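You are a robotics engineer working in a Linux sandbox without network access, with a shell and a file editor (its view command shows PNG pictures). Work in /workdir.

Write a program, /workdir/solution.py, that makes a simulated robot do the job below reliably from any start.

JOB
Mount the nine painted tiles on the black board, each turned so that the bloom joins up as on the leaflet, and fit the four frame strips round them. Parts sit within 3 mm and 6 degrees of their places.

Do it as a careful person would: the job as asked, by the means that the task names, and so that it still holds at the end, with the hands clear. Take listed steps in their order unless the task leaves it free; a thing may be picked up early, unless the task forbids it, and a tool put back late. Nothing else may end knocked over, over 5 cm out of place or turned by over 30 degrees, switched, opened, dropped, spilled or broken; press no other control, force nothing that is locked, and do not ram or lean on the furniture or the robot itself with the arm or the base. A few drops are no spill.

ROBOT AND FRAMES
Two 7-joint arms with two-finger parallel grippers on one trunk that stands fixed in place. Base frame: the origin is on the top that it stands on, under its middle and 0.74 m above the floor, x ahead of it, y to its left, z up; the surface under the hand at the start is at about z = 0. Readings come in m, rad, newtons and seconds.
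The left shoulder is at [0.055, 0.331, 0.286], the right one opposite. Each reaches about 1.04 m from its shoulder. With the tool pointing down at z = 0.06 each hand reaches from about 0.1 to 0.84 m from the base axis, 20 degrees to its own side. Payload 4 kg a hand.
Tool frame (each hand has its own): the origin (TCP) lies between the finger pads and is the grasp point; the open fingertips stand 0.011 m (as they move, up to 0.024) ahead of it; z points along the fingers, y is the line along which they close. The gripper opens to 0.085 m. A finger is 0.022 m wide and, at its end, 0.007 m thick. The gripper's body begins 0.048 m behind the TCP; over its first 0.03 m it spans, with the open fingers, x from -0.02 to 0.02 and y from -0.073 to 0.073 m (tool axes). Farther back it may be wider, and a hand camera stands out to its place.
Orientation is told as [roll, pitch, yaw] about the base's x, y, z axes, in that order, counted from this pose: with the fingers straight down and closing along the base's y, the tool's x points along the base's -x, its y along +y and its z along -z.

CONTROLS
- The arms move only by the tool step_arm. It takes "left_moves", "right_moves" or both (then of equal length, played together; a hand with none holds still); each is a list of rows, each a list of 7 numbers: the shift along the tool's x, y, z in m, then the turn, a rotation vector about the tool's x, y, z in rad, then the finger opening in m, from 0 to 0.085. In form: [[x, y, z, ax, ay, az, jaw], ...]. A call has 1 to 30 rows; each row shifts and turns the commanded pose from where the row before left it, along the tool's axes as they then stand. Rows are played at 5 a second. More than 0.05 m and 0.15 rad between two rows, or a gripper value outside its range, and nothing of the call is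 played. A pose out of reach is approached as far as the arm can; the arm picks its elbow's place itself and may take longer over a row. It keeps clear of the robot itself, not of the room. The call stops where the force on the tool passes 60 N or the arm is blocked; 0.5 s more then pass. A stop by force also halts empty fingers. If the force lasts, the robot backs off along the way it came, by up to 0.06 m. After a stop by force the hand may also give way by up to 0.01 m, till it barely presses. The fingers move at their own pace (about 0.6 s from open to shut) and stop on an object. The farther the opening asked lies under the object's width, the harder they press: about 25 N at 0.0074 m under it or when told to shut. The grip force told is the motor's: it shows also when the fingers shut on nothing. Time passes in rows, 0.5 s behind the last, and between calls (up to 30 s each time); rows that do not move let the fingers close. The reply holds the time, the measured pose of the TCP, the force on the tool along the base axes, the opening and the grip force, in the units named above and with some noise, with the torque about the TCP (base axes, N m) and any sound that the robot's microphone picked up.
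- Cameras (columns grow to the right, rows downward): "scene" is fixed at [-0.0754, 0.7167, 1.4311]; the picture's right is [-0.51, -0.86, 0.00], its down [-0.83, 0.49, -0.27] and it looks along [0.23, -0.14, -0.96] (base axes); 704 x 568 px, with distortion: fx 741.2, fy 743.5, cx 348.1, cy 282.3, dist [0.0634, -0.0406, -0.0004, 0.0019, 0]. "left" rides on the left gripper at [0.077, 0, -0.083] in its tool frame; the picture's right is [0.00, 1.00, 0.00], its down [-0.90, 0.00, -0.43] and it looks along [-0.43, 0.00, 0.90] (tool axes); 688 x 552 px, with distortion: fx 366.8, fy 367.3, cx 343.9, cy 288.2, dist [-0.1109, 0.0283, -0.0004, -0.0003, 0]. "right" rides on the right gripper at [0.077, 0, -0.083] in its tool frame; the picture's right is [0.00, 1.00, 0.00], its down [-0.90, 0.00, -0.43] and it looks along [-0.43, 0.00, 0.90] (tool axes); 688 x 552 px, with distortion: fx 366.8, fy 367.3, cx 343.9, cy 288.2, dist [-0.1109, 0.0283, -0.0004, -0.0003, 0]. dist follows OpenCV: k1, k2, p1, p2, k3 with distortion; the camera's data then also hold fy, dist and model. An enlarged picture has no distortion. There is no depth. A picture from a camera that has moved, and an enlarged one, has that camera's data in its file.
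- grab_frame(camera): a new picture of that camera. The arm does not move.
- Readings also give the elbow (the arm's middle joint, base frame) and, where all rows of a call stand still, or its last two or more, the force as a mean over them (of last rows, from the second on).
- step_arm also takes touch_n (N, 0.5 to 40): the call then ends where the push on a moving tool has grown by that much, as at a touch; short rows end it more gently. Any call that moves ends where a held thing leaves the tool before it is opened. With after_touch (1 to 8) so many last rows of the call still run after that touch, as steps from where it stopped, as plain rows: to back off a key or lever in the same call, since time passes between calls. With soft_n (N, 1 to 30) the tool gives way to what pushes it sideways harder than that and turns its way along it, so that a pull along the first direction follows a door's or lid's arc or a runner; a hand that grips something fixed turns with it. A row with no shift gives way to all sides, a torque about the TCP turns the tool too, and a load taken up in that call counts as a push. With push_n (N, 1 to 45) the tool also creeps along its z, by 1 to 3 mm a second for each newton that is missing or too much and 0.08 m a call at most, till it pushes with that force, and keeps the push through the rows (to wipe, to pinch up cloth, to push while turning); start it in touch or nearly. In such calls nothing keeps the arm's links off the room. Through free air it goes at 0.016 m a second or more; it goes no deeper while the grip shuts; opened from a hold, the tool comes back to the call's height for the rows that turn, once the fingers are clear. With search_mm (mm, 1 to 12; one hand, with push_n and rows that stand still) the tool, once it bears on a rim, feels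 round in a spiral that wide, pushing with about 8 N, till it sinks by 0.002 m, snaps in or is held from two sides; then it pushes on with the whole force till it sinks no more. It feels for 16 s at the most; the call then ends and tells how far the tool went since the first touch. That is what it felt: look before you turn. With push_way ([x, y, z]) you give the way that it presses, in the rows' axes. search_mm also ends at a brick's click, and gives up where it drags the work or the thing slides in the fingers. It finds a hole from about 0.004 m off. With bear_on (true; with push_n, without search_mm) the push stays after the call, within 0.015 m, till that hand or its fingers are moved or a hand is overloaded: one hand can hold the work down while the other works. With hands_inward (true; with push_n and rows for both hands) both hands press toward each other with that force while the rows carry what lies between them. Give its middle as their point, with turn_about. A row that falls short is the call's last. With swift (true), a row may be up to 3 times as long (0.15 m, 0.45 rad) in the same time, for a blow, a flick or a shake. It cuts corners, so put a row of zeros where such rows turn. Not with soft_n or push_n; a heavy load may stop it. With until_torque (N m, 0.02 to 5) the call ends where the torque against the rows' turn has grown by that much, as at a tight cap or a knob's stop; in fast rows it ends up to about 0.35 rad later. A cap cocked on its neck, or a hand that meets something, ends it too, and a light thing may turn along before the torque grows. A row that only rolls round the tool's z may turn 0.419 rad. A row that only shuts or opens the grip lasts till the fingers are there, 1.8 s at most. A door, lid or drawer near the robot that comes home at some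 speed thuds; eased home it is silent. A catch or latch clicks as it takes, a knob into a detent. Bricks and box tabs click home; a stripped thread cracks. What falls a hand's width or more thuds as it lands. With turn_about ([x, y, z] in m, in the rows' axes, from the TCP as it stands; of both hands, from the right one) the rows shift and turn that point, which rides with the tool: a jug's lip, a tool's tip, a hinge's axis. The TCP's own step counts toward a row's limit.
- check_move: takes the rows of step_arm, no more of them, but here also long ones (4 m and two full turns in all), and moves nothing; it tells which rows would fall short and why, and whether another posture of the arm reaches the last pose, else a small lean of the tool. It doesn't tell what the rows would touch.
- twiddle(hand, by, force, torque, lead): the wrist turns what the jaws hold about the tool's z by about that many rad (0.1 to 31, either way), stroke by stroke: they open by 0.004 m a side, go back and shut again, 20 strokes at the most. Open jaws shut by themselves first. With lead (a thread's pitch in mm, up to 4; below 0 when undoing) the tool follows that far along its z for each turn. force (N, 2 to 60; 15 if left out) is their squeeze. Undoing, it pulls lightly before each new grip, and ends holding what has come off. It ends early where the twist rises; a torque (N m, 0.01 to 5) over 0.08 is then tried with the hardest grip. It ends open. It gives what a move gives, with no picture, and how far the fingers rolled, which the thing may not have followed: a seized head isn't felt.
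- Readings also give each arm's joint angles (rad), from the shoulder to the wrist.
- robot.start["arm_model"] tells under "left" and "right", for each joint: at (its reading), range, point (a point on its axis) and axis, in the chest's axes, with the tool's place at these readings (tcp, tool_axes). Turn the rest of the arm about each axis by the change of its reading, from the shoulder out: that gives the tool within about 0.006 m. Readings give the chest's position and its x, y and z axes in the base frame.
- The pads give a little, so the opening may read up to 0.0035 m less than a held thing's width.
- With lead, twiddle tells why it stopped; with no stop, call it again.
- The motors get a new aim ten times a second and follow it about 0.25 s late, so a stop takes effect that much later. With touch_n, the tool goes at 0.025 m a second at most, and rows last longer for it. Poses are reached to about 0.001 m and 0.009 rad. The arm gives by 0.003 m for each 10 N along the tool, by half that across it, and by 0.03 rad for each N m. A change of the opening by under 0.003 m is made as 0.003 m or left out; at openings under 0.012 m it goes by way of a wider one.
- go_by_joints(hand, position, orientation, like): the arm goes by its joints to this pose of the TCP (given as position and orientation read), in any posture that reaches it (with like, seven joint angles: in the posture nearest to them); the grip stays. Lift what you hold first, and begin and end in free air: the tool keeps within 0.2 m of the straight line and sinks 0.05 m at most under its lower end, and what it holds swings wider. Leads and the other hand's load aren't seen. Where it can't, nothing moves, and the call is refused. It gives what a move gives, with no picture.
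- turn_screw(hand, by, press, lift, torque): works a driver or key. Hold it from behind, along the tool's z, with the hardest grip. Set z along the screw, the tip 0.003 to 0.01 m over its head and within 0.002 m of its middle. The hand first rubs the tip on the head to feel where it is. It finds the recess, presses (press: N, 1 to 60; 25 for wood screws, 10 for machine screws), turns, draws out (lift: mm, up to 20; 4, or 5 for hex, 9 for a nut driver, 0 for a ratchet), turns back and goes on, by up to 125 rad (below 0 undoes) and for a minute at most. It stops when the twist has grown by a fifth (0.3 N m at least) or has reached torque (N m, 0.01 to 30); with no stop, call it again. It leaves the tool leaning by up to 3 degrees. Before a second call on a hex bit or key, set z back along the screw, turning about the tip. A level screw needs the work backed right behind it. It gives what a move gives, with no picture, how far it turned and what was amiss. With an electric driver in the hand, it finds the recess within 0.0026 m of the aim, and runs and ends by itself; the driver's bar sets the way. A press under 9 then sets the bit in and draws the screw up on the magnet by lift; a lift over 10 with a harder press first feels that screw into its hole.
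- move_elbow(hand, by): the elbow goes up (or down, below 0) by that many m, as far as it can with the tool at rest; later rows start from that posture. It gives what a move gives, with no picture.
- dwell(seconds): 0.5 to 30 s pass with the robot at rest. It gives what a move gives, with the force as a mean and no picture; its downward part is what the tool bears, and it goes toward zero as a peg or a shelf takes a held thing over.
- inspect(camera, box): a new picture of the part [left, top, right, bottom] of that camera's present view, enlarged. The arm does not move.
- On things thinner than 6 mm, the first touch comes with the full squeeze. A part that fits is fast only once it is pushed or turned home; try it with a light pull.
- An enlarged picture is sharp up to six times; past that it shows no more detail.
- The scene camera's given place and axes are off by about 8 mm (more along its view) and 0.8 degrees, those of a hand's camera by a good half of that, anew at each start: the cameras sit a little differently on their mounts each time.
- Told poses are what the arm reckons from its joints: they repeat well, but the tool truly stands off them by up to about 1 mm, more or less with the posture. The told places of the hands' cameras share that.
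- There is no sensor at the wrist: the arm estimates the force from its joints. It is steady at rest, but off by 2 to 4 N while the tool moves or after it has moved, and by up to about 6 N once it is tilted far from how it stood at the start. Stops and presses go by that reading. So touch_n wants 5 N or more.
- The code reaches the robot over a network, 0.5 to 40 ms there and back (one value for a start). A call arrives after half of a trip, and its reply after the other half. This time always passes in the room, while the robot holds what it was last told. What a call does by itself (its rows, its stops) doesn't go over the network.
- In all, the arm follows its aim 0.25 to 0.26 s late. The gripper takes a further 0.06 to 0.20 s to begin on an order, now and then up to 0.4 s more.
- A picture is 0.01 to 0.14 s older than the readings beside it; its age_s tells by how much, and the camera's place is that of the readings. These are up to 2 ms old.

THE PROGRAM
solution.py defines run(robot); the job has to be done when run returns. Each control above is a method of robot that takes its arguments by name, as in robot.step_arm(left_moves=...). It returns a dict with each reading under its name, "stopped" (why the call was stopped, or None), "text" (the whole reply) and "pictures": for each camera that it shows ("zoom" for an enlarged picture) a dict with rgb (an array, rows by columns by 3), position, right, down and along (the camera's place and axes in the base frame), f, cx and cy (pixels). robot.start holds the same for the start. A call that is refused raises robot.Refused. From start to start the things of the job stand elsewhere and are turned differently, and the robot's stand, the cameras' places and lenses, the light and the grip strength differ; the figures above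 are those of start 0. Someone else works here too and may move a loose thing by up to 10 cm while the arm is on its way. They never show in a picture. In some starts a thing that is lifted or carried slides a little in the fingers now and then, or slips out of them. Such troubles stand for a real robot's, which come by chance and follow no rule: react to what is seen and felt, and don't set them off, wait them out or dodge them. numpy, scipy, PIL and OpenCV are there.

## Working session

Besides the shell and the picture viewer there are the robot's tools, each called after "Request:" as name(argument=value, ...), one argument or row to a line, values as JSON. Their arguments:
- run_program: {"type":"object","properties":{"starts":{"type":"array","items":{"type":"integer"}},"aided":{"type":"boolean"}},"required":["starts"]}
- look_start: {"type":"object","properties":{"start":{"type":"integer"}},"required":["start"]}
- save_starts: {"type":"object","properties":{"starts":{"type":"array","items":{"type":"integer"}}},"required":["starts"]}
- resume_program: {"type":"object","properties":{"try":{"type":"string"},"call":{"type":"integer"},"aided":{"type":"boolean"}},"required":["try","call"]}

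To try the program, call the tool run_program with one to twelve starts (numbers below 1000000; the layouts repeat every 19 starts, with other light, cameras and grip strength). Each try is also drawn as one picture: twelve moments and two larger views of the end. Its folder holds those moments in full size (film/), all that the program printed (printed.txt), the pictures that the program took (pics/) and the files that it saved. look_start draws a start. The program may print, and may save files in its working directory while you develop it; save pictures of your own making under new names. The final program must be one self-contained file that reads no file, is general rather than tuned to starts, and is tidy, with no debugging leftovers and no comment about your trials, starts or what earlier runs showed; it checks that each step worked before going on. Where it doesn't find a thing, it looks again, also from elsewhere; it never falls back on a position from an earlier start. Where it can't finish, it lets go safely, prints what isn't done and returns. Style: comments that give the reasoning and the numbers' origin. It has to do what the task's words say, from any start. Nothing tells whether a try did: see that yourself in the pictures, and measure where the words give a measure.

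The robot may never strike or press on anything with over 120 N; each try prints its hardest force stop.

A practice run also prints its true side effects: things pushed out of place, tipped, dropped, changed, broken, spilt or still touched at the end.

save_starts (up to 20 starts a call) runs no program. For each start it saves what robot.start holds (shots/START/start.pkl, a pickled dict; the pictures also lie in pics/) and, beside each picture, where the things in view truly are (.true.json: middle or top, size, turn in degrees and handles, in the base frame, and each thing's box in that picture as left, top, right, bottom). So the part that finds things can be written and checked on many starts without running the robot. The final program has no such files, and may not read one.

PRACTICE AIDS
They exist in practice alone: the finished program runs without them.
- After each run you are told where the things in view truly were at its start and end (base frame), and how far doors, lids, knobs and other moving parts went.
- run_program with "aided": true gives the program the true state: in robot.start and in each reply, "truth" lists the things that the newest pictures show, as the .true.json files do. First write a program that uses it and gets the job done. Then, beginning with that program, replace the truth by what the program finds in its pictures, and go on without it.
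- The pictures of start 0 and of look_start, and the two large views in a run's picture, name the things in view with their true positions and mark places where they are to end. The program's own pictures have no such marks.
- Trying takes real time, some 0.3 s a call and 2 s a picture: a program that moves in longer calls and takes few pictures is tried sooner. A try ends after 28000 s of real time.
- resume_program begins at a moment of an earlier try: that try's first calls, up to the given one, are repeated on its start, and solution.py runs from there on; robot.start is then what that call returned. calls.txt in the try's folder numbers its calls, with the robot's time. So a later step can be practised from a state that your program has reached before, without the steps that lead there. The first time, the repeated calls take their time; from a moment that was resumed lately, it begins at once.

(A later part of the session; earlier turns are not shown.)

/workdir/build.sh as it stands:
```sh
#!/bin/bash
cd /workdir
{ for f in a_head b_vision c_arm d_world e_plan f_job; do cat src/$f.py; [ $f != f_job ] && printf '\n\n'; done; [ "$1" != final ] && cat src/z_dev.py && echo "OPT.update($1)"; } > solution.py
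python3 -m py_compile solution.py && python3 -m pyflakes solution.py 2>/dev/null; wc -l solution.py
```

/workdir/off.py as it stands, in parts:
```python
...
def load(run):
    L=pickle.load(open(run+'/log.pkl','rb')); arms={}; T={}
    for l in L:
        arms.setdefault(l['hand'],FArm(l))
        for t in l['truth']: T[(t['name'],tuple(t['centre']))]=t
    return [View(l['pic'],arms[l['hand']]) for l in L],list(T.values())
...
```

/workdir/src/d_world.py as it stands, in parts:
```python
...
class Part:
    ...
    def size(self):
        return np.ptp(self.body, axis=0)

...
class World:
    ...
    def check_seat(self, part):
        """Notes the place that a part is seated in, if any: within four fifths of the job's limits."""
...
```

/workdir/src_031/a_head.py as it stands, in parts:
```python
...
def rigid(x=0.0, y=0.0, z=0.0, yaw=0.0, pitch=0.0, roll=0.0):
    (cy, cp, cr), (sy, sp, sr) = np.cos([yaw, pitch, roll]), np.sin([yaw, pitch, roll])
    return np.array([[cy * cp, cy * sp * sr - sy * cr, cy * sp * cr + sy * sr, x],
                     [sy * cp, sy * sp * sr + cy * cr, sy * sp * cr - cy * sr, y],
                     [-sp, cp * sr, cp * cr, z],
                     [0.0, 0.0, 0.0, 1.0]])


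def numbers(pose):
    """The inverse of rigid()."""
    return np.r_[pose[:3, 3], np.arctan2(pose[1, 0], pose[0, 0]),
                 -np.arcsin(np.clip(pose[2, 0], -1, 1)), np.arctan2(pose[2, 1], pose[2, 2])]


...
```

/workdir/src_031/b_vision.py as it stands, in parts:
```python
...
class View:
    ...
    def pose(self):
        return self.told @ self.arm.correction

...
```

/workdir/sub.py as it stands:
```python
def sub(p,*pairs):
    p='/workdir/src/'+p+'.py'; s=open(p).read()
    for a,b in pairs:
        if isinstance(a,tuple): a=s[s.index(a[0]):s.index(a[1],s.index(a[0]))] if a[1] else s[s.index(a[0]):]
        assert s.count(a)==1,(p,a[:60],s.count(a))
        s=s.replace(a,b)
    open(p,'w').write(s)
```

View /workdir/runs/034_start296/film.png

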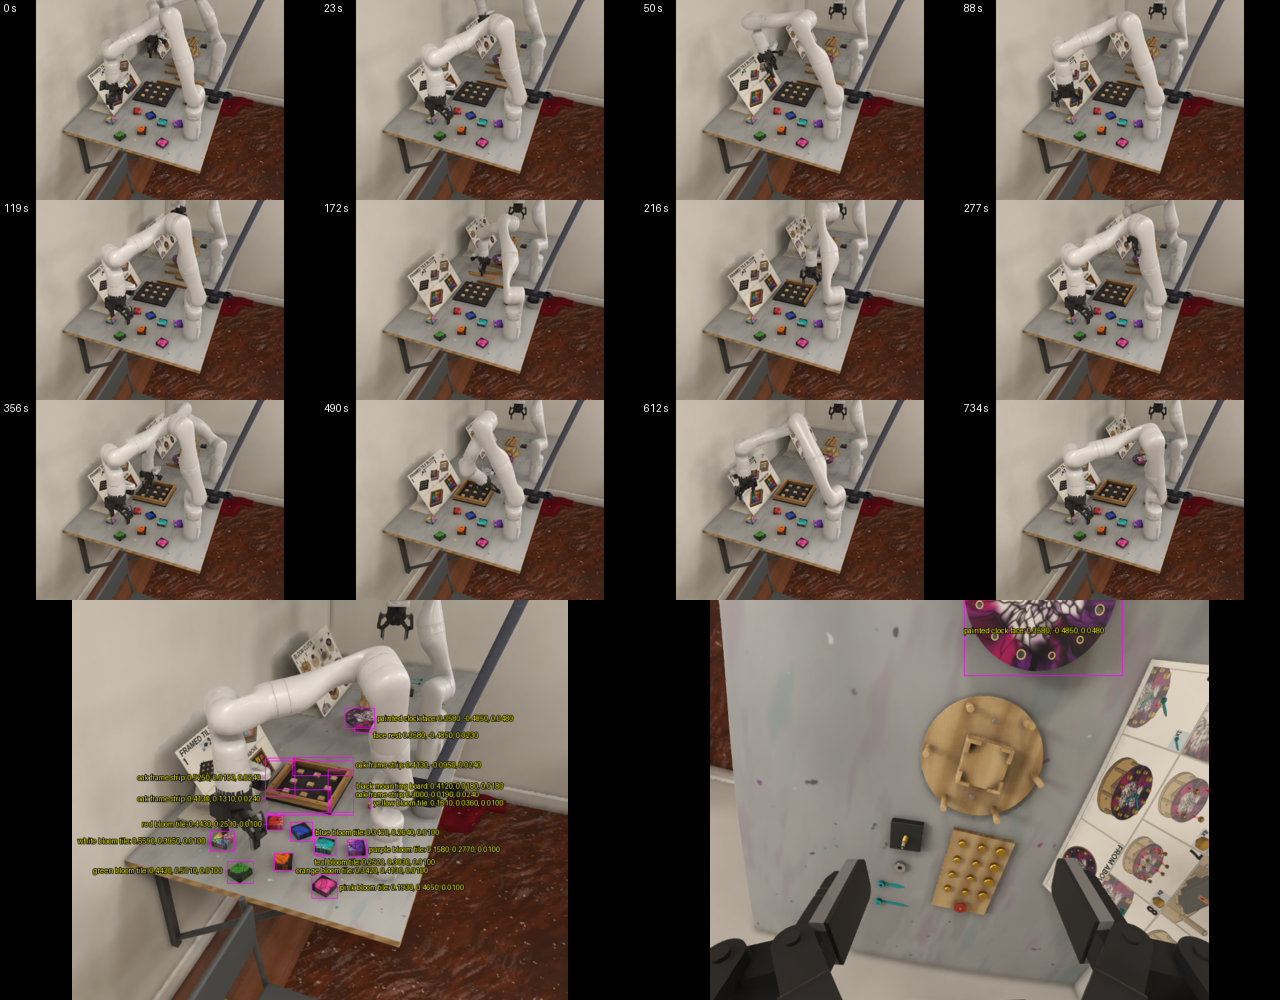

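```bash
cd /workdir && grep -n -m1 PLAN runs/034_start296/dev.txt | cut -d: -f1; sed -n 20,103p runs/034_start296/dev.txt | grep -vE "green|yellow|orange|teal|white|red |blue|purple|pink" | cut -c1-200
```

```text
20
[96 p28 94s] PLAN strip1 True left (0.0 0.0 24.5 | 0.0 -0.0 0.0) 0.036 3 (413.2 -94.4 23.9 | -180.0 -0.0 0.0) lift [0. 0.]
[98 p29 97s]   track strip1 True 0 (229.6 -224.7 11.0 | 176.4 -0.0 0.0) true(230 -224 11 | 176 t0) [112, 32]/[140, 32]
[103 p29 99s]   lower 0.1 0.4 0.3|1 2 0 > 0.0 0.5 0.1|1 2 0 
[106 p30 101s]   inhand (229.5 -224.7 57.8 | 176.4 -0.3 0.0) true(229 -224 58 | 176 t1) g (0.4 -0.0 24.9 | -0.0 0.4 -0.0) [66, 29]/[75, 32]
[108 p31 103s]   inhand (413.1 -139.1 67.8 | 179.8 0.0 -0.2) true(413 -139 68 | 180 t1) g (0.4 -0.0 25.1 | -0.0 0.5 0.0) [54, 30]/[75, 32]
[108 p31 103s]   board True (412.5 17.8 -0.1 | -90.0 -0.0 0.0) true(412 18 18 | -90 t0) [41, 169, 58]/[43, 199, 75]
[114 p31 106s]   lower 0.1 -0.2 -0.2|-3 0 -3 > 0.3 -0.6 -0.5|-3 -2 -3 
[115 p32 107s]   inhand (412.8 -95.5 24.6 | 179.8 0.2 -0.2) true(413 -95 25 | 180 t1) g (0.3 -0.0 24.8 | -0.0 0.3 0.1) [66, 29]/[75, 32]
[119 p33 109s]   board True (412.6 17.8 -0.1 | -90.0 -0.0 0.0) true(412 18 18 | -90 t0) [69, 242, 36]/[71, 281, 70]
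[119 p33 109s]   track strip1 True 0 (412.8 -95.3 23.9 | 179.8 -0.0 0.0) true(413 -95 24 | 180 t0) [140, 32]/[140, 32]
[119 p33 109s]   SEAT strip1 True ['(-0.1 0.0 0.0 | -0.2 -0.0 0.0)']
[120 p33 110s] PLAN strip2 True left (0.0 0.0 24.5 | 0.0 -0.0 0.0) 0.026 2 (299.6 17.8 23.9 | 90.0 -0.0 0.0) lift [0. 0.]
[122 p34 113s]   track strip2 True 0 (335.7 -133.1 11.0 | -1.8 -0.0 0.0) true(335 -133 11 | -2 t0) [112, 32]/[140, 32]
[127 p34 115s]   lower 0.4 0.9 -0.5|-3 -2 -3 > 0.5 -0.2 -0.4|-4 -2 -4 
[130 p35 117s]   inhand (335.2 -133.2 58.8 | -1.9 0.1 -0.1) true(335 -133 58 | -2 t0) g (0.9 0.0 23.9 | -0.2 -0.2 -0.1) [68, 32]/[76, 32]
[132 p36 120s]   inhand (255.5 18.2 67.1 | 89.5 0.0 0.1) true(255 18 67 | 90 t0) g (0.6 0.0 24.0 | -0.2 -0.1 -0.1) [67, 27]/[74, 32]
[132 p36 120s]   board True (412.7 17.8 -0.1 | -90.1 -0.0 0.0) true(412 18 18 | -90 t0) [20, 168, 36]/[22, 199, 42]
[138 p36 123s]   lower 0.1 0.2 0.4|0 1 1 > -0.1 0.0 -0.0|0 -1 1 
[139 p37 124s]   inhand (299.3 18.3 24.9 | 89.9 0.0 0.1) true(299 19 25 | 90 t0) g (0.5 0.1 24.1 | -0.1 -0.2 -0.2) [65, 28]/[73, 32]
[143 p38 127s]   board True (412.4 17.5 -0.1 | -90.0 -0.0 0.0) true(412 18 18 | -90 t0) [30, 247, 49]/[32, 281, 50]
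[143 p38 127s]   track strip2 True 0 (300.1 18.2 23.9 | 89.9 -0.0 0.0) true(300 19 24 | 90 t0) [125, 32]/[125, 32]
[143 p38 127s]   SEAT strip2 True ['(0.7 -0.7 0.0 | -0.0 -0.0 0.0)']
[144 p38 128s] PLAN strip3 True left (0.0 0.0 24.5 | 0.0 -0.0 0.0) 0.036 1 (412.4 130.5 23.9 | -0.0 -0.0 0.0) lift [0. 0.]
[146 p39 129s]   track strip3 True 0 (332.6 -308.6 11.0 | -170.7 -0.0 0.0) true(333 -308 11 | -171 t0) [112, 32]/[140, 32]
[146 p39 129s]   track strip4 True 0 (367.9 -405.2 11.0 | -6.1 -0.0 0.0) true(368 -405 11 | -6 t0) [80, 25]/[92, 26]
[151 p39 131s]   lower 0.5 -0.0 0.2|6 2 2 > 0.1 -0.3 -0.3|6 2 0 
[153 p39 133s]   stopped: stopped in row 8 (left hand): the held thing left the tool; the commanded p [[-0.1, 1.6, -1.7]]
[157 p40 138s] sighted strip3 0 (332.7 -309.2 11.3 | -170.6 0.1 1.0) true(333 -308 11 | -171 t0)
[177 p44 163s] found3d strip3 True 0 (332.8 -308.6 12.4 | -170.6 0.1 -0.1) true(333 -308 11 | -171 t0) [350, 16]/[664, 160]
[177 p44 163s]   SEAT strip3 False []
[181 p45 170s]   board True (413.3 18.3 -0.1 | -90.0 -0.0 0.0) true(412 18 18 | -90 t0) [96, 189, 79]/[104, 204, 80]
[181 p45 174s] PLAN strip4 True None
[182 p45 176s] PLAN strip3 True right (0.0 0.0 24.5 | 0.0 -0.0 0.0) 0.036 1 (413.3 131.3 23.9 | -0.0 -0.0 0.0) lift [0. 0.]
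[187 p46 180s]   track strip4 True 0 (368.8 -404.3 11.0 | -6.1 -0.0 0.0) true(368 -405 11 | -6 t0) [84, 32]/[97, 32]
[192 p46 181s]   lower -0.1 0.4 0.5|1 3 1 > 0.0 0.2 0.6|1 3 1 
[195 p47 183s]   inhand (333.5 -308.5 56.4 | -170.5 0.0 -0.1) true(333 -309 56 | -171 t0) g (0.6 0.2 26.0 | -0.0 0.3 -0.0) [72, 28]/[72, 32]
[197 p48 187s]   inhand (413.0 176.3 67.3 | -0.1 0.4 -0.1) true(412 176 66 | 0 t0) g (0.9 0.1 25.4 | -0.0 -0.1 0.0) [71, 32]/[71, 32]
[197 p48 187s]   board True (413.5 18.3 -0.1 | -90.0 -0.0 0.0) true(412 18 18 | -90 t0) [19, 162, 29]/[22, 193, 39]
[203 p48 190s]   lower -0.0 0.3 -0.1|-1 0 -1 > 0.4 -0.2 0.6|1 2 -1 
[204 p49 191s]   inhand (414.2 130.9 25.0 | -0.1 0.1 -0.1) true(413 131 24 | 0 t0) g (0.6 0.2 25.8 | -0.0 -0.2 0.1) [73, 32]/[73, 32]
[208 p50 193s]   board True (413.4 18.4 -0.1 | -90.0 -0.0 0.0) true(412 18 18 | -90 t0) [18, 255, 31]/[19, 287, 31]
[208 p50 193s]   track strip3 True 0 (414.0 130.8 23.9 | -0.0 -0.0 0.0) true(413 131 24 | 0 t0) [125, 32]/[125, 32]
[208 p50 193s]   SEAT strip3 True ['(0.6 -0.6 0.0 | -0.0 -0.0 0.0)']
[208 p50 199s] PLAN strip4 True None
[209 p50 212s] PLAN strip4 False right (106.1 -0.0 25.1 | 180.0 -14.3 0.0) 0.036 None (371.4 -326.1 11.0 | -6.1 -0.0 0.0) lift [0.028 0.028]
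[211 p51 215s]   track strip4 True 0 (368.4 -404.1 11.0 | -6.0 -0.0 0.0) true(368 -405 11 | -6 t0) [38, 16]/[54, 16]
[216 p51 217s]   lower 0.7 -0.4 -0.0|3 2 5 > -0.5 0.0 -0.0|2 0 5 
[219 p52 219s]   inhand (395.6 -375.9 56.9 | -6.1 -0.1 -0.2) true(397 -377 57 | -6 t0) g (106.6 -0.1 25.6 | -179.8 -14.2 0.1) [83, 32]/[83, 32]
[221 p53 221s]   inhand (371.2 -326.2 57.6 | -6.1 -0.1 -0.0) true(372 -327 58 | -6 t0) g (106.5 -0.1 25.5 | -179.8 -14.2 0.3) [83, 32]/[83, 32]
[226 p53 223s]   lower 0.4 0.2 -0.0|-1 0 0 > -0.0 -0.3 2.4|0 -2 0 
[230 p54 225s]   track strip4 True 0 (372.4 -326.5 11.0 | -6.1 -0.0 0.0) true(372 -327 11 | -6 t0) [86, 32]/[111, 32]
[231 p54 227s] PLAN strip4 True right (0.0 0.0 24.5 | 180.0 -0.0 0.0) 0.036 0 (526.4 18.5 23.9 | -90.0 -0.0 0.0) lift [0. 0.]
[233 p55 228s]   track strip4 True 0 (372.9 -326.6 11.0 | -6.1 -0.0 0.0) true(372 -327 11 | -6 t0) [111, 32]/[140, 32]
[238 p55 229s]   lower 0.2 -0.1 -0.5|2 2 4 > 0.2 0.3 -0.4|2 2 4 
[241 p56 231s]   inhand (372.8 -326.5 58.6 | -6.1 -0.3 -0.2) true(372 -327 58 | -6 t0) g (0.4 -0.1 23.4 | -180.0 -0.2 0.0) [70, 32]/[70, 32]
[243 p57 234s]   inhand (496.0 18.8 67.0 | -89.8 -0.3 0.2) true(495 18 66 | -90 t0) g (0.4 -0.1 23.3 | 180.0 -0.2 0.0) [60, 32]/[70, 32]
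[243 p57 234s]   board True (413.2 18.4 -0.1 | -90.0 -0.0 0.0) true(412 18 18 | -90 t0) [36, 189, 19]/[36, 240, 20]
[249 p57 237s]   lower -0.4 0.2 0.0|3 6 -4 > 0.0 -0.5 -0.7|3 6 -4 
[250 p58 238s]   inhand (526.5 18.0 33.9 | -89.8 -0.2 0.2) true(525 18 33 | -90 t0) g (0.4 -0.0 23.5 | -180.0 -0.0 0.0) [67, 32]/[71, 32]
[254 p59 240s]   board True (412.9 18.5 -0.1 | -90.0 -0.0 0.0) true(412 18 18 | -90 t0) [0, 223, 0]/[0, 275, 0]
[254 p59 240s]   track strip4 True 0 (526.1 18.1 23.9 | -89.8 -0.0 0.0) true(525 18 24 | -90 t0) [107, 32]/[107, 32]
[254 p59 240s]   SEAT strip4 True ['(0.4 0.2 0.0 | 0.2 -0.0 0.0)']
[257 p60 241s]   board True (413.6 18.0 -0.1 | -90.0 -0.0 0.0) true(412 18 18 | -90 t0) [215]/[218]
[257 p60 241s]   track strip1 True 0 (413.4 -94.8 23.9 | 179.9 -0.0 0.0) true(413 -95 24 | 180 t0) [109, 32]/[109, 32]
[257 p60 241s]   SEAT strip1 True ['(0.1 -0.2 0.0 | -0.1 -0.0 0.0)']
[257 p60 242s]   track strip2 True 0 (300.8 18.9 23.9 | 89.9 -0.0 0.0) true(300 19 24 | 90 t0) [102, 32]/[102, 32]
[257 p60 242s]   SEAT strip2 True ['(0.9 -0.2 0.0 | -0.0 -0.0 0.0)']
[257 p60 242s]   track strip3 True 0 (413.4 130.8 23.9 | -0.1 -0.0 0.0) true(413 131 24 | 0 t0) [93, 32]/[93, 32]
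[257 p60 242s]   SEAT strip3 True ['(-0.2 -0.2 0.0 | -0.1 -0.0 0.0)']
[257 p60 242s]   track strip4 True 0 (526.3 17.9 23.9 | -89.8 -0.0 0.0) true(525 18 24 | -90 t0) [102, 32]/[102, 32]
[257 p60 242s]   SEAT strip4 True ['(-0.0 -0.3 0.0 | 0.2 -0.0 0.0)']
```

```bash
cd /workdir && ./build.sh && cp -r src src_034
```

```text
1913 solution.py
```

Request:
run_program(
  starts=[307,310,315,316,317,319,321],
  aided=true,
)

```text
start 307: the program ran to its end; ended at 714 s after 517 calls; force stops 0; side effects: none; picture: runs/035_start307/film.png
truly, at the start (base frame, m): black mounting board middle [0.368, -0.01, 0.018], turned -90.0 degrees; blue bloom tile middle [0.363, 0.353, 0.01], turned 162.0 degrees; purple bloom tile middle [0.255, 0.326, 0.01], turned 16.0 degrees; pink bloom tile middle [0.496, 0.369, 0.01], turned -110.0 degrees; teal bloom tile middle [0.444, 0.251, 0.01], turned -73.0 degrees; white bloom tile middle [0.166, 0.259, 0.01], turned -131.0 degrees; red bloom tile middle [0.128, 0.111, 0.01], turned 174.0 degrees; green bloom tile middle [0.349, 0.269, 0.01], turned 96.0 degrees; yellow bloom tile middle [0.33, 0.171, 0.01], turned 163.0 degrees; orange bloom tile middle [0.424, 0.16, 0.01], turned -38.0 degrees; oak frame strip middle [0.436, -0.18, 0.011], turned 172.0 degrees; oak frame strip middle [0.362, -0.237, 0.011], turned -179.0 degrees; oak frame strip middle [0.302, -0.298, 0.011], turned -9.0 degrees; oak frame strip middle [0.386, -0.44, 0.011], turned -168.0 degrees; leaflet middle [0.677, 0.006, 0.133], turned -89.0 degrees
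truly, at the end (base frame, m): black mounting board middle [0.368, -0.01, 0.018], turned -90.0 degrees; blue bloom tile middle [0.302, 0.057, 0.023], turned -90.0 degrees; purple bloom tile middle [0.302, -0.01, 0.023], turned -91.0 degrees; pink bloom tile middle [0.301, -0.076, 0.023], turned -90.0 degrees; teal bloom tile middle [0.369, 0.056, 0.023], turned -90.0 degrees; white bloom tile middle [0.367, -0.01, 0.023], turned -90.0 degrees; red bloom tile middle [0.368, -0.075, 0.023], turned -90.0 degrees; green bloom tile middle [0.434, 0.056, 0.023], turned -90.0 degrees; yellow bloom tile middle [0.433, -0.009, 0.023], turned -90.0 degrees; orange bloom tile middle [0.434, -0.076, 0.023], turned -90.0 degrees; oak frame strip middle [0.368, -0.123, 0.024], turned -180.0 degrees; oak frame strip middle [0.368, 0.103, 0.024], turned 0.0 degrees; oak frame strip middle [0.255, -0.01, 0.024], turned 90.0 degrees; oak frame strip middle [0.481, -0.01, 0.024], turned -90.0 degrees; painted clock face middle [0.358, -0.535, 0.048], turned -90.0 degrees; face rest middle [0.358, -0.535, 0.023], turned -90.0 degrees
Trouble: the jaws did not close on the tile for row 3, column 1
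Trouble: the left arm did not arrive: stopped in row 6 (left hand): the held thing left the tool; the commanded pose is now the measured one

start 310: the program ran to its end; ended at 756 s after 524 calls; force stops 0; side effects: none; picture: runs/035_start310/film.png
truly, at the start (base frame, m): black mounting board middle [0.4, -0.069, 0.018], turned -93.0 degrees; blue bloom tile middle [0.392, 0.267, 0.01], turned -48.0 degrees; purple bloom tile middle [0.538, 0.313, 0.01], turned 84.0 degrees; pink bloom tile middle [0.296, 0.309, 0.01], turned 17.0 degrees; teal bloom tile middle [0.276, 0.192, 0.01], turned -24.0 degrees; white bloom tile middle [0.083, 0.148, 0.01], turned 140.0 degrees; red bloom tile middle [0.294, 0.407, 0.01], turned -179.0 degrees; green bloom tile middle [0.211, 0.054, 0.01], turned -19.0 degrees; yellow bloom tile middle [0.425, 0.368, 0.01], turned 64.0 degrees; orange bloom tile middle [0.165, 0.289, 0.01], turned -144.0 degrees; oak frame strip middle [0.306, -0.23, 0.011], turned 0.0 degrees; oak frame strip middle [0.338, -0.298, 0.011], turned -177.0 degrees; oak frame strip middle [0.385, -0.364, 0.011], turned 175.0 degrees; oak frame strip middle [0.413, -0.479, 0.011], turned -169.0 degrees; leaflet middle [0.668, -0.024, 0.133], turned -94.0 degrees
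truly, at the end (base frame, m): black mounting board middle [0.4, -0.069, 0.018], turned -93.0 degrees; blue bloom tile middle [0.338, 0.001, 0.023], turned -93.0 degrees; purple bloom tile middle [0.335, -0.065, 0.023], turned -93.0 degrees; pink bloom tile middle [0.331, -0.132, 0.023], turned -93.0 degrees; teal bloom tile middle [0.403, -0.002, 0.023], turned -93.0 degrees; white bloom tile middle [0.401, -0.068, 0.023], turned -93.0 degrees; red bloom tile middle [0.396, -0.134, 0.023], turned -93.0 degrees; green bloom tile middle [0.469, -0.006, 0.023], turned -93.0 degrees; yellow bloom tile middle [0.466, -0.072, 0.023], turned -93.0 degrees; orange bloom tile middle [0.463, -0.138, 0.023], turned -93.0 degrees; oak frame strip middle [0.288, -0.062, 0.024], turned 87.0 degrees; oak frame strip middle [0.407, 0.044, 0.024], turned -3.0 degrees; oak frame strip middle [0.513, -0.075, 0.024], turned -93.0 degrees; oak frame strip middle [0.394, -0.181, 0.024], turned 177.0 degrees; painted clock face middle [0.358, -0.585, 0.048], turned -90.0 degrees; face rest middle [0.358, -0.585, 0.023], turned -90.0 degrees

start 315: the program ran to its end; ended at 675 s after 474 calls; force stops 0; side effects: none; picture: runs/035_start315/film.png
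truly, at the start (base frame, m): black mounting board middle [0.412, 0.018, 0.018], turned -90.0 degrees; blue bloom tile middle [0.346, 0.264, 0.01], turned 50.0 degrees; purple bloom tile middle [0.158, 0.277, 0.01], turned -66.0 degrees; pink bloom tile middle [0.193, 0.465, 0.01], turned -16.0 degrees; teal bloom tile middle [0.252, 0.303, 0.01], turned 94.0 degrees; white bloom tile middle [0.559, 0.395, 0.01], turned -93.0 degrees; red bloom tile middle [0.443, 0.253, 0.01], turned 21.0 degrees; green bloom tile middle [0.443, 0.501, 0.01], turned -20.0 degrees; yellow bloom tile middle [0.161, 0.036, 0.01], turned 176.0 degrees; orange bloom tile middle [0.342, 0.413, 0.01], turned 110.0 degrees; oak frame strip middle [0.335, -0.133, 0.011], turned -2.0 degrees; oak frame strip middle [0.23, -0.224, 0.011], turned 176.0 degrees; oak frame strip middle [0.368, -0.405, 0.011], turned -6.0 degrees; oak frame strip middle [0.333, -0.308, 0.011], turned -171.0 degrees; leaflet middle [0.662, 0.131, 0.133], turned -91.0 degrees
truly, at the end (base frame, m): black mounting board middle [0.412, 0.018, 0.018], turned -90.0 degrees; blue bloom tile middle [0.346, 0.084, 0.023], turned -90.0 degrees; purple bloom tile middle [0.346, 0.018, 0.023], turned -90.0 degrees; pink bloom tile middle [0.347, -0.048, 0.023], turned -90.0 degrees; teal bloom tile middle [0.413, 0.084, 0.023], turned -90.0 degrees; white bloom tile middle [0.412, 0.018, 0.023], turned -90.0 degrees; red bloom tile middle [0.412, -0.047, 0.023], turned -89.0 degrees; green bloom tile middle [0.478, 0.085, 0.023], turned -89.0 degrees; yellow bloom tile middle [0.478, 0.019, 0.023], turned -90.0 degrees; orange bloom tile middle [0.478, -0.047, 0.023], turned -90.0 degrees; oak frame strip middle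 [0.3, 0.018, 0.024], turned 90.0 degrees; oak frame strip middle [0.413, -0.094, 0.024], turned 180.0 degrees; oak frame strip middle [0.525, 0.018, 0.024], turned -90.0 degrees; oak frame strip middle [0.413, 0.131, 0.024], turned 0.0 degrees; painted clock face middle [0.358, -0.485, 0.048], turned -90.0 degrees; face rest middle [0.358, -0.485, 0.023], turned -90.0 degrees

start 316: the program ran to its end; ended at 764 s after 521 calls; force stops 0; side effects: none; picture: runs/035_start316/film.png
truly, at the start (base frame, m): black mounting board middle [0.234, 0.129, 0.018], turned -98.0 degrees; blue bloom tile middle [0.232, 0.333, 0.01], turned 65.0 degrees; purple bloom tile middle [0.371, 0.443, 0.01], turned 118.0 degrees; pink bloom tile middle [0.268, 0.458, 0.01], turned -159.0 degrees; teal bloom tile middle [0.447, 0.291, 0.01], turned -115.0 degrees; white bloom tile middle [0.268, 0.556, 0.01], turned 5.0 degrees; red bloom tile middle [0.494, 0.414, 0.01], turned 165.0 degrees; green bloom tile middle [0.076, 0.445, 0.01], turned 150.0 degrees; yellow bloom tile middle [0.36, 0.585, 0.01], turned 70.0 degrees; orange bloom tile middle [0.616, 0.461, 0.01], turned 136.0 degrees; oak frame strip middle [0.358, -0.035, 0.011], turned 0.0 degrees; oak frame strip middle [0.348, -0.077, 0.011], turned 0.0 degrees; oak frame strip middle [0.406, -0.124, 0.011], turned -4.0 degrees; oak frame strip middle [0.315, -0.231, 0.011], turned 148.0 degrees; leaflet middle [0.63, 0.135, 0.133], turned -84.0 degrees
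truly, at the end (base frame, m): black mounting board middle [0.234, 0.129, 0.018], turned -98.0 degrees; blue bloom tile middle [0.178, 0.204, 0.023], turned -98.0 degrees; purple bloom tile middle [0.169, 0.139, 0.023], turned -98.0 degrees; pink bloom tile middle [0.159, 0.073, 0.023], turned -99.0 degrees; teal bloom tile middle [0.244, 0.194, 0.023], turned -99.0 degrees; white bloom tile middle [0.233, 0.129, 0.023], turned -98.0 degrees; red bloom tile middle [0.225, 0.064, 0.023], turned -99.0 degrees; green bloom tile middle [0.309, 0.184, 0.023], turned -98.0 degrees; yellow bloom tile middle [0.3, 0.119, 0.023], turned -99.0 degrees; orange bloom tile middle [0.29, 0.053, 0.023], turned -98.0 degrees; oak frame strip middle [0.346, 0.112, 0.024], turned -99.0 degrees; oak frame strip middle [0.251, 0.241, 0.024], turned -8.0 degrees; oak frame strip middle [0.217, 0.017, 0.024], turned 172.0 degrees; oak frame strip middle [0.122, 0.145, 0.024], turned 81.0 degrees; clock movement middle [0.268, -0.775, 0.025], turned -84.0 degrees; pin holder middle [0.403, -0.833, 0.013], turned -90.0 degrees
Trouble: the jaws did not close on the tile for row 1, column 2

start 317: the program ran to its end; ended at 833 s after 558 calls; force stops 0; side effects: none; picture: runs/035_start317/film.png
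truly, at the start (base frame, m): black mounting board middle [0.392, 0.033, 0.018], turned 170.0 degrees; blue bloom tile middle [0.369, 0.483, 0.01], turned -13.0 degrees; purple bloom tile middle [0.552, 0.28, 0.01], turned -117.0 degrees; pink bloom tile middle [0.158, 0.206, 0.01], turned -94.0 degrees; teal bloom tile middle [0.145, 0.042, 0.01], turned -120.0 degrees; white bloom tile middle [0.084, 0.425, 0.01], turned 141.0 degrees; red bloom tile middle [0.284, 0.258, 0.01], turned 80.0 degrees; green bloom tile middle [0.315, 0.394, 0.01], turned -17.0 degrees; yellow bloom tile middle [0.414, 0.324, 0.01], turned -64.0 degrees; orange bloom tile middle [0.186, 0.333, 0.01], turned -17.0 degrees; oak frame strip middle [0.348, -0.172, 0.011], turned -175.0 degrees; oak frame strip middle [0.43, -0.409, 0.011], turned 177.0 degrees; oak frame strip middle [0.24, -0.241, 0.011], turned 5.0 degrees; oak frame strip middle [0.437, -0.32, 0.011], turned 175.0 degrees; leaflet middle [0.662, -0.037, 0.133], turned -90.0 degrees
truly, at the end (base frame, m): black mounting board middle [0.392, 0.033, 0.018], turned 170.0 degrees; blue bloom tile middle [0.338, 0.109, 0.023], turned -100.0 degrees; purple bloom tile middle [0.327, 0.044, 0.023], turned -100.0 degrees; pink bloom tile middle [0.316, -0.02, 0.023], turned -100.0 degrees; teal bloom tile middle [0.402, 0.098, 0.023], turned -100.0 degrees; white bloom tile middle [0.392, 0.033, 0.023], turned -100.0 degrees; red bloom tile middle [0.38, -0.031, 0.023], turned -100.0 degrees; green bloom tile middle [0.468, 0.087, 0.023], turned -99.0 degrees; yellow bloom tile middle [0.456, 0.022, 0.023], turned -100.0 degrees; orange bloom tile middle [0.445, -0.043, 0.023], turned -100.0 degrees; oak frame strip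 middle [0.281, 0.052, 0.024], turned 80.0 degrees; oak frame strip middle [0.41, 0.144, 0.024], turned -10.0 degrees; oak frame strip middle [0.372, -0.078, 0.024], turned 170.0 degrees; oak frame strip middle [0.503, 0.014, 0.024], turned -100.0 degrees; painted clock face middle [0.358, -0.485, 0.048], turned -90.0 degrees; face rest middle [0.358, -0.485, 0.023], turned -90.0 degrees
Trouble: the jaws did not close on the tile for row 1, column 3
Trouble: there is no clear way for the tile for row 2, column 2

start 319: the program ran to its end; ended at 744 s after 529 calls; force stops 0; side effects: none; picture: runs/035_start319/film.png
truly, at the start (base frame, m): black mounting board middle [0.38, -0.058, 0.018], turned -88.0 degrees; blue bloom tile middle [0.416, 0.307, 0.01], turned 63.0 degrees; purple bloom tile middle [0.159, 0.389, 0.01], turned -15.0 degrees; pink bloom tile middle [0.141, 0.044, 0.01], turned -78.0 degrees; teal bloom tile middle [0.515, 0.235, 0.01], turned 105.0 degrees; white bloom tile middle [0.298, 0.311, 0.01], turned -34.0 degrees; red bloom tile middle [0.387, 0.139, 0.01], turned 33.0 degrees; green bloom tile middle [0.296, 0.153, 0.01], turned 87.0 degrees; yellow bloom tile middle [0.217, 0.193, 0.01], turned 65.0 degrees; orange bloom tile middle [0.12, 0.215, 0.01], turned 2.0 degrees; oak frame strip middle [0.415, -0.227, 0.011], turned -6.0 degrees; oak frame strip middle [0.368, -0.314, 0.011], turned -177.0 degrees; oak frame strip middle [0.248, -0.499, 0.011], turned -6.0 degrees; oak frame strip middle [0.308, -0.374, 0.011], turned 174.0 degrees; leaflet middle [0.668, -0.076, 0.133], turned -90.0 degrees; painted clock face middle [0.358, -0.585, 0.048], turned -90.0 degrees
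truly, at the end (base frame, m): black mounting board middle [0.38, -0.058, 0.018], turned -88.0 degrees; blue bloom tile middle [0.312, 0.006, 0.023], turned -88.0 degrees; purple bloom tile middle [0.314, -0.061, 0.023], turned -88.0 degrees; pink bloom tile middle [0.317, -0.126, 0.023], turned -88.0 degrees; teal bloom tile middle [0.378, 0.008, 0.023], turned -88.0 degrees; white bloom tile middle [0.38, -0.058, 0.023], turned -88.0 degrees; red bloom tile middle [0.383, -0.124, 0.023], turned -88.0 degrees; green bloom tile middle [0.444, 0.01, 0.023], turned -87.0 degrees; yellow bloom tile middle [0.447, -0.056, 0.023], turned -88.0 degrees; orange bloom tile middle [0.448, -0.122, 0.023], turned -87.0 degrees; oak frame strip middle [0.494, -0.054, 0.024], turned -88.0 degrees; oak frame strip middle [0.268, -0.062, 0.024], turned 92.0 degrees; oak frame strip middle [0.376, 0.055, 0.024], turned 2.0 degrees; oak frame strip middle [0.384, -0.171, 0.024], turned -178.0 degrees; painted clock face middle [0.358, -0.585, 0.048], turned -90.0 degrees; face rest middle [0.358, -0.585, 0.023], turned -90.0 degrees
Trouble: the jaws did not close on the tile for row 2, column 2
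Trouble: the fingers have no room to mount the tile for row 2, column 2

start 321: the program ran to its end; ended at 772 s after 528 calls; force stops 0; side effects: none; picture: runs/035_start321/film.png
truly, at the start (base frame, m): black mounting board middle [0.397, -0.002, 0.018], turned -97.0 degrees; blue bloom tile middle [0.169, 0.374, 0.01], turned 98.0 degrees; purple bloom tile middle [0.567, 0.278, 0.01], turned 36.0 degrees; pink bloom tile middle [0.336, 0.321, 0.01], turned 72.0 degrees; teal bloom tile middle [0.316, 0.191, 0.01], turned 28.0 degrees; white bloom tile middle [0.452, 0.223, 0.01], turned -32.0 degrees; red bloom tile middle [0.075, 0.192, 0.01], turned -82.0 degrees; green bloom tile middle [0.215, 0.24, 0.01], turned -147.0 degrees; yellow bloom tile middle [0.536, 0.428, 0.01], turned -48.0 degrees; orange bloom tile middle [0.197, -0.026, 0.01], turned 13.0 degrees; oak frame strip middle [0.257, -0.176, 0.011], turned -1.0 degrees; oak frame strip middle [0.306, -0.245, 0.011], turned -179.0 degrees; oak frame strip middle [0.266, -0.285, 0.011], turned 1.0 degrees; oak frame strip middle [0.386, -0.382, 0.011], turned 155.0 degrees; leaflet middle [0.673, -0.048, 0.133], turned -94.0 degrees; painted clock face middle [0.358, -0.535, 0.048], turned -90.0 degrees
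truly, at the end (base frame, m): black mounting board middle [0.397, -0.002, 0.018], turned -97.0 degrees; blue bloom tile middle [0.339, 0.072, 0.023], turned -97.0 degrees; purple bloom tile middle [0.331, 0.005, 0.023], turned -97.0 degrees; pink bloom tile middle [0.324, -0.059, 0.023], turned -96.0 degrees; teal bloom tile middle [0.405, 0.064, 0.023], turned -97.0 degrees; white bloom tile middle [0.397, -0.002, 0.023], turned -97.0 degrees; red bloom tile middle [0.39, -0.067, 0.023], turned -97.0 degrees; green bloom tile middle [0.471, 0.056, 0.023], turned -96.0 degrees; yellow bloom tile middle [0.463, -0.009, 0.023], turned -96.0 degrees; orange bloom tile middle [0.455, -0.075, 0.023], turned -96.0 degrees; oak frame strip middle [0.385, -0.114, 0.024], turned 173.0 degrees; oak frame strip middle [0.285, 0.01, 0.024], turned 83.0 degrees; oak frame strip middle [0.41, 0.11, 0.024], turned -7.0 degrees; oak frame strip middle [0.509, -0.015, 0.024], turned -97.0 degrees; painted clock face middle [0.358, -0.535, 0.048], turned -90.0 degrees; face rest middle [0.358, -0.535, 0.023], turned -90.0 degrees
Trouble: the right arm did not arrive: stopped in row 7 (right hand): the held thing left the tool; the commanded pose is now the measured one
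```

```bash
cd /workdir && for s in 317 319; do echo == $s; grep -n -B9 -A22 -E "no clear way|no room to mount" runs/035_start$s/dev.txt | cut -c1-190; done
```

```text
== 317
113-[347 p74 351s]   inhand (445.5 -44.3 28.8 | -99.7 0.2 -0.2) true(445 -44 29 | -100 t0) g (0.1 -4.6 20.4 | -90.1 15.6 0.1) m0.97
114-[351 p75 353s]   board True (392.0 32.5 -0.6 | -99.9 -0.0 0.0) true(392 33 18 | 170 t0) [90, 20, 90]/[147, 21, 114]
115-[351 p75 354s]   track orange True 0 (445.4 -44.0 22.4 | -100.3 -0.0 0.0) true(445 -43 23 | -100 t0) m0.96
116-[351 p75 354s]   SEAT orange True ['(0.2 -0.3 0.0 | -0.5 -0.0 0.0)']
117-[351 p75 357s] PLAN white True None
118-[354 p75 380s] PLAN white False left (-0.0 -22.0 19.9 | -90.0 28.6 0.0) 0.070 None (169.2 241.7 10.0 | 119.5 -0.0 0.0) lift [0. 0.]
119-[361 p76 386s]   track white True 0 (83.7 425.6 10.0 | 140.7 -0.0 0.0) true(84 425 10 | 141 t0) m0.84
120-[366 p76 388s]   lower -0.5 0.1 -0.7|2 5 5 > -0.2 0.1 -0.4|2 6 4 
121-[369 p77 390s]   inhand (83.6 425.7 57.4 | 140.8 -0.2 1.8) true(84 425 57 | 141 t0) g (-0.2 -21.6 20.3 | -90.1 27.2 0.0) m0.83
122:[369 p77 390s] TROUBLE in carry_out there is no clear way for the tile for row 2, column 2
123-[372 p78 392s]   inhand (83.7 425.8 57.6 | 140.8 -0.0 0.8) true(84 425 57 | 141 t2) g (-0.2 -21.5 20.1 | -89.9 26.7 0.1) m0.87
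124-[377 p78 395s]   lower 0.2 -0.0 0.1|2 3 4 > -0.3 0.4 2.7|0 6 2 touch
125-[383 p79 399s] sighted white 0 (83.6 425.6 9.8 | 141.0 1.6 -0.1) true(84 425 10 | 141 t0)
126-[392 p81 408s] found3d white True 0 (83.5 425.0 7.9 | 141.0 2.7 1.0) true(84 425 10 | 141 t0) m0.84
127-[392 p81 408s]   SEAT white False []
128-[395 p82 411s]   board True (392.1 32.3 -0.6 | -99.9 -0.0 0.0) true(392 33 18 | 170 t0) [212, 21, 147]/[219, 22, 156]
129-[395 p82 415s] PLAN white True None
130-[398 p82 438s] PLAN white False left (13.4 0.0 18.4 | 0.0 40.1 0.0) 0.064 None (340.9 463.8 10.0 | 141.0 -0.0 0.0) lift [0. 0.]
131-[405 p83 442s]   lower 0.4 -0.0 -0.0|-2 0 -2 > 0.4 0.2 -0.1|-4 2 -2 
132-[408 p84 445s]   inhand (83.5 425.5 58.5 | 141.4 1.9 0.9) true(84 426 59 | 141 t0) g (13.3 -0.2 16.5 | -0.4 40.8 0.1) m0.94
133-[410 p85 447s]   inhand (341.4 463.2 56.0 | 140.9 0.3 -0.3) true(341 463 56 | 141 t2) g (13.2 -0.2 16.5 | -0.4 40.5 0.1) m0.95
134-[415 p85 450s]   lower 0.2 0.4 -0.1|-1 -3 2 > 0.2 0.6 2.3|1 4 2 
135-[419 p86 452s]   track white True 0 (340.8 465.0 10.0 | 140.7 -0.0 0.0) true(341 465 10 | 141 t0) m0.90
136-[420 p86 453s] PLAN white True left (0.0 0.0 19.8 | 0.0 -0.0 0.0) 0.070 0 (392.1 32.3 22.4 | -99.9 -0.0 0.0) lift [0. 0.]
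137-[422 p87 455s]   track white True 0 (341.1 465.0 10.0 | 140.7 -0.0 0.0) true(341 465 10 | 141 t0) m0.89
138-[427 p87 457s]   lower 0.5 0.0 -0.1|-6 -2 -3 > 0.1 -0.1 -0.3|-6 -4 -2 
139-[430 p88 459s]   inhand (341.1 465.3 56.7 | 140.6 -0.6 -0.3) true(342 464 57 | 141 t0) g (-0.4 -0.0 20.4 | -0.1 0.5 0.3) m0.86
140-[435 p89 463s]   inhand (390.7 32.7 55.6 | -100.3 0.6 -0.3) true(390 34 55 | -100 t1) g (-0.1 -0.1 20.0 | -0.1 -0.0 0.2) m0.94
141-[435 p89 463s]   board True (392.0 32.4 -0.6 | -99.9 -0.0 0.0) true(392 33 18 | 170 t0) [82, 0, 60]/[86, 0, 124]
142-[441 p89 466s]   lower 0.3 -0.1 0.0|2 3 -2 > 0.3 -0.2 0.1|2 3 -2 
143-[442 p90 467s]   inhand (392.6 32.2 27.6 | -99.7 0.1 0.1) true(392 33 27 | -100 t0) g (-0.2 -0.0 20.0 | -0.2 0.0 0.0) m0.93
144-[446 p91 469s]   board True (392.0 32.4 -0.6 | -99.9 -0.0 0.0) true(392 33 18 | 170 t0) [192, 0, 98]/[199, 0, 148]
== 319
116-[342 p74 356s]   inhand (316.9 -126.4 28.8 | -88.2 0.5 -0.1) true(317 -126 28 | -88 t0) g (-0.9 0.1 19.2 | 179.9 0.4 -0.1) m0.91
117-[346 p75 358s]   board True (380.6 -58.0 -0.2 | -88.1 -0.0 0.0) true(380 -58 18 | -88 t0) [116, 19, 104]/[118, 20, 134]
118-[346 p75 358s]   track pink True 0 (317.1 -125.5 22.8 | -88.3 -0.0 0.0) true(317 -126 23 | -88 t0) m0.97
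119-[346 p75 358s]   SEAT pink True ['(-0.7 0.2 -0.0 | -0.2 -0.0 0.0)']
120-[347 p75 359s] PLAN white True left (0.0 0.0 19.8 | 0.0 -0.0 0.0) 0.070 0 (380.6 -58.0 22.8 | -88.1 -0.0 0.0) lift [0. 0.]
121-[355 p76 364s]   lower 0.0 0.0 -0.2|-2 2 3 > -0.2 -0.3 -0.3|-2 2 3 
122-[358 p77 367s]   inhand (329.7 337.9 58.7 | -30.5 -0.2 0.5) true(329 338 59 | -31 t0) g (-0.4 -0.1 18.0 | -0.2 1.1 0.5) m0.94
123-[361 p78 371s]   inhand (380.8 -58.2 54.8 | -88.2 0.2 -0.4) true(381 -58 55 | -88 t0) g (-0.3 -0.1 17.9 | -0.1 0.9 0.9) m0.93
124-[361 p78 371s]   board True (380.8 -58.1 -0.2 | -88.1 -0.0 0.0) true(380 -58 18 | -88 t0) [76, 0, 63]/[80, 0, 108]
125:[361 p78 371s] TROUBLE in carry_out the fingers have no room to mount the tile for row 2, column 2
126-[365 p79 376s]   inhand (329.6 337.6 57.7 | -30.4 0.8 1.1) true(329 338 57 | -30 t2) g (-0.4 -0.1 18.0 | -0.0 1.1 0.9) m0.94
127-[370 p79 379s]   lower 0.1 0.1 -0.0|4 3 -5 > -0.7 -1.0 5.0|4 3 -7 touch
128-[376 p80 384s] sighted white 0 (329.1 338.1 10.7 | -30.6 -0.1 3.0) true(329 338 10 | -31 t0)
129-[398 p84 402s] found3d white True 0 (329.1 338.3 10.7 | -30.5 0.3 5.0) true(329 338 10 | -31 t0) m0.73
130-[398 p84 402s]   SEAT white False []
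131-[401 p85 404s]   board True (379.3 -57.3 -0.2 | -88.0 -0.0 0.0) true(380 -58 18 | -88 t0) [215, 20, 137]/[222, 22, 158]
132-[402 p85 405s] PLAN white True right (0.0 0.0 19.8 | 180.0 -0.0 0.0) 0.070 0 (379.3 -57.3 22.8 | -88.0 -0.0 0.0) lift [0. 0.]
133-[409 p86 409s]   lower 0.2 0.6 0.1|1 -4 -3 > 0.1 0.5 -0.2|1 -4 -3 
134-[412 p87 411s]   inhand (327.2 339.6 55.6 | -31.6 0.1 2.7) true(329 338 56 | -31 t0) g (2.2 -0.8 21.0 | -178.9 -0.5 -2.4) m0.91
135-[414 p88 414s]   inhand (379.4 -57.3 55.5 | -87.5 -0.0 -1.3) true(380 -59 56 | -87 t3) g (2.1 -1.1 20.9 | -179.1 -0.7 -3.6) m0.94
136-[414 p88 414s]   board True (379.4 -57.0 -0.2 | -88.0 -0.0 0.0) true(380 -58 18 | -88 t0) [96, 1, 73]/[100, 1, 131]
137-[420 p88 417s]   lower 0.3 0.2 -0.1|-2 -5 -3 > 0.0 0.2 0.4|1 -5 -3 
138-[421 p89 418s]   inhand (379.5 -56.6 30.1 | -87.8 0.4 -0.3) true(380 -58 31 | -87 t1) g (2.1 -1.2 21.0 | -179.4 -0.4 -4.1) m0.93
139-[425 p90 420s]   board True (379.6 -57.0 -0.2 | -88.0 -0.0 0.0) true(380 -58 18 | -88 t0) [193, 0, 97]/[200, 0, 152]
140-[425 p90 420s]   track white True 0 (378.9 -56.7 22.8 | -88.1 -0.0 0.0) true(380 -58 23 | -88 t0) m0.94
141-[425 p90 420s]   SEAT white True ['(-0.4 -0.6 -0.0 | -0.1 -0.0 0.0)']
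142-[426 p90 422s] PLAN strip1 True right (0.0 0.0 24.5 | 0.0 -0.0 0.0) 0.036 3 (383.5 -170.0 23.8 | -178.0 -0.0 0.0) lift [0. 0.]
143-[428 p91 423s]   track strip1 True 0 (306.9 -373.5 11.0 | 173.9 -0.0 0.0) true(308 -374 11 | 174 t0) [112, 32]/[141, 32]
144-[428 p91 423s]   track strip3 True 0 (367.3 -313.3 11.0 | -177.4 -0.0 0.0) true(368 -314 11 | -177 t0) [91, 27]/[91, 27]
145-[433 p91 425s]   lower -0.4 -0.2 0.4|-1 -2 -2 > -0.3 -0.3 -0.3|-1 -3 -4 
146-[436 p92 427s]   inhand (306.5 -373.3 57.4 | 173.9 -0.0 -0.2) true(308 -374 58 | 174 t0) g (0.2 0.3 25.1 | 0.0 0.2 -0.0) [72, 31]/[72, 32]
147-[438 p93 429s]   inhand (385.0 -215.1 68.3 | -177.8 0.2 -0.0) true(386 -216 69 | -178 t0) g (0.2 0.3 25.1 | 0.0 0.3 -0.1) [58, 32]/[72, 32]
```

Request:
look_start(
  start=13,
)

```text
time_s: 0.0
left_position: [0.4814, 0.5476, 0.2956]
left_orientation: [0.0, 0.0, 0.0]
left_contact_force: [0.0, 0.0, 0.0]
left_torque: [0.0, 0.0, 0.0]
left_opening: 0.0851
left_grip_force: 0.0
left_joint angles: [0.014, 0.475, 0.794, 1.396, -0.335, 1.408, -2.363]
left_elbow: [0.2561, 0.335, 0.658]
right_position: [0.3759, 0.0124, 0.2617]
right_orientation: [0.002, 0.0, 0.0]
right_contact_force: [0.0, 0.0, 0.0]
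right_torque: [0.0, 0.0, 0.0]
right_opening: 0.0851
right_grip_force: 0.0
right_joint angles: [0.82, 0.41, -0.003, 1.487, 0.0, 1.244, 2.318]
right_elbow: [0.1779, -0.2109, 0.672]
chest position: [0.0, 0.0001, 0.2857]
chest axes: [[1.0, -0.0002, 0.0], [0.0002, 1.0, 0.0], [0.0, 0.0, 1.0]]
pictures: runs/036_start13/pics/000_scene.png, runs/036_start13/pics/000_right.png, runs/036_start13/pics/000_left.png
```

View /workdir/runs/036_start13/pics/000_right.png

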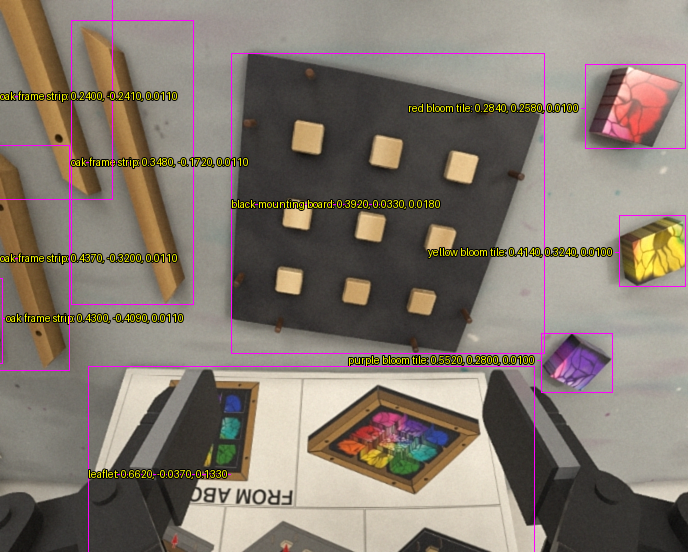

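```bash
cd /workdir && ls runs/036_start13/pics/; python3 - <<'E'
import json,glob
for k in range(19):
    for f in glob.glob(f'shots/{k}/pics/*.true.json'):
        d=json.load(open(f)); d=d if isinstance(d,list) else d['things']
        b=[t for t in d if 'board' in t['name']]
        if b: print(k,b[0]['yaw'],end=' | '); break
print(); print(b[0])
E
```

```text
000_left.json
000_left.png
000_right.json
000_right.png
000_scene.json
000_scene.png
0 -91.0 | 1 -89.0 | 2 -91.0 | 3 -90.0 | 4 -93.0 | 5 177.0 | 6 -93.0 | 7 -84.0 | 8 -89.0 | 9 7.0 | 10 178.0 | 11 -90.0 | 12 -98.0 | 13 170.0 | 14 -79.0 | 15 -88.0 | 16 -90.0 | 17 -97.0 | 18 -86.0 | 
{'name': 'black mounting board', 'centre': [0.366, 0.002, 0.018], 'size': [0.244, 0.244, 0.035], 'yaw': -86.0, 'tilt': 0, 'foot_top_z': [0.0, 0.035], 'box': [317, 131, 454, 262]}
```

```bash
cd /workdir && python3 - <<'E'
from sub import sub
sub('f_job',('''                if part.sure:
                    world.check_seat(part)
                    return
''','''                if part.sure:
                    if part.lies_low:  # then it lies flat, which is surer than the fit's height and tilt
                        part.pose = rigid(*part.pose[:2, 3], part.size[2] / 2, numbers(part.pose)[3])
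                    world.check_seat(part)
                    return
'''))
E
./build.sh "strip=3, tile=4, modes=['board','board','part','free'], rolls=[0,0,0,1.0,-1.0], rest=.6"; cat dr.sh
```

```text
1915 solution.py
#!/bin/bash
# drop/recovery summary; runs of failed sightings are folded
for d in "$@"; do echo == $d; grep -E "FLIP|DROP|LOST|SHOVE|found|sighted|PLAN|TROUBLE|board False|FEEL|check:|Error|END|SEAT.*False" $d/dev.txt | awk '/PLAN/{f=1} f' | sed 's/^\[\([0-9]*\) p\([0-9]*\) [0-9]*s\]/\1 p\2/; s/ lift \[0. 0.\]//; s/-0\.0 /0 /g; s/ 0\.0/ 0/g; s/TROUBLE in follow the \([a-z]*\) arm did not arrive: stopped.*left the tool.*/SLIP \1/' | grep -v "induced" | awk '/sighted.*None/{n++; next} n{print "   (" n " views without a sighting)"; n=0} /PLAN/ && !/None/ && prev ~ /PLAN/ && prev !~ /None/ {prev=$0; next} {print; prev=$0}' | cut -c1-${W:-135}; done
```

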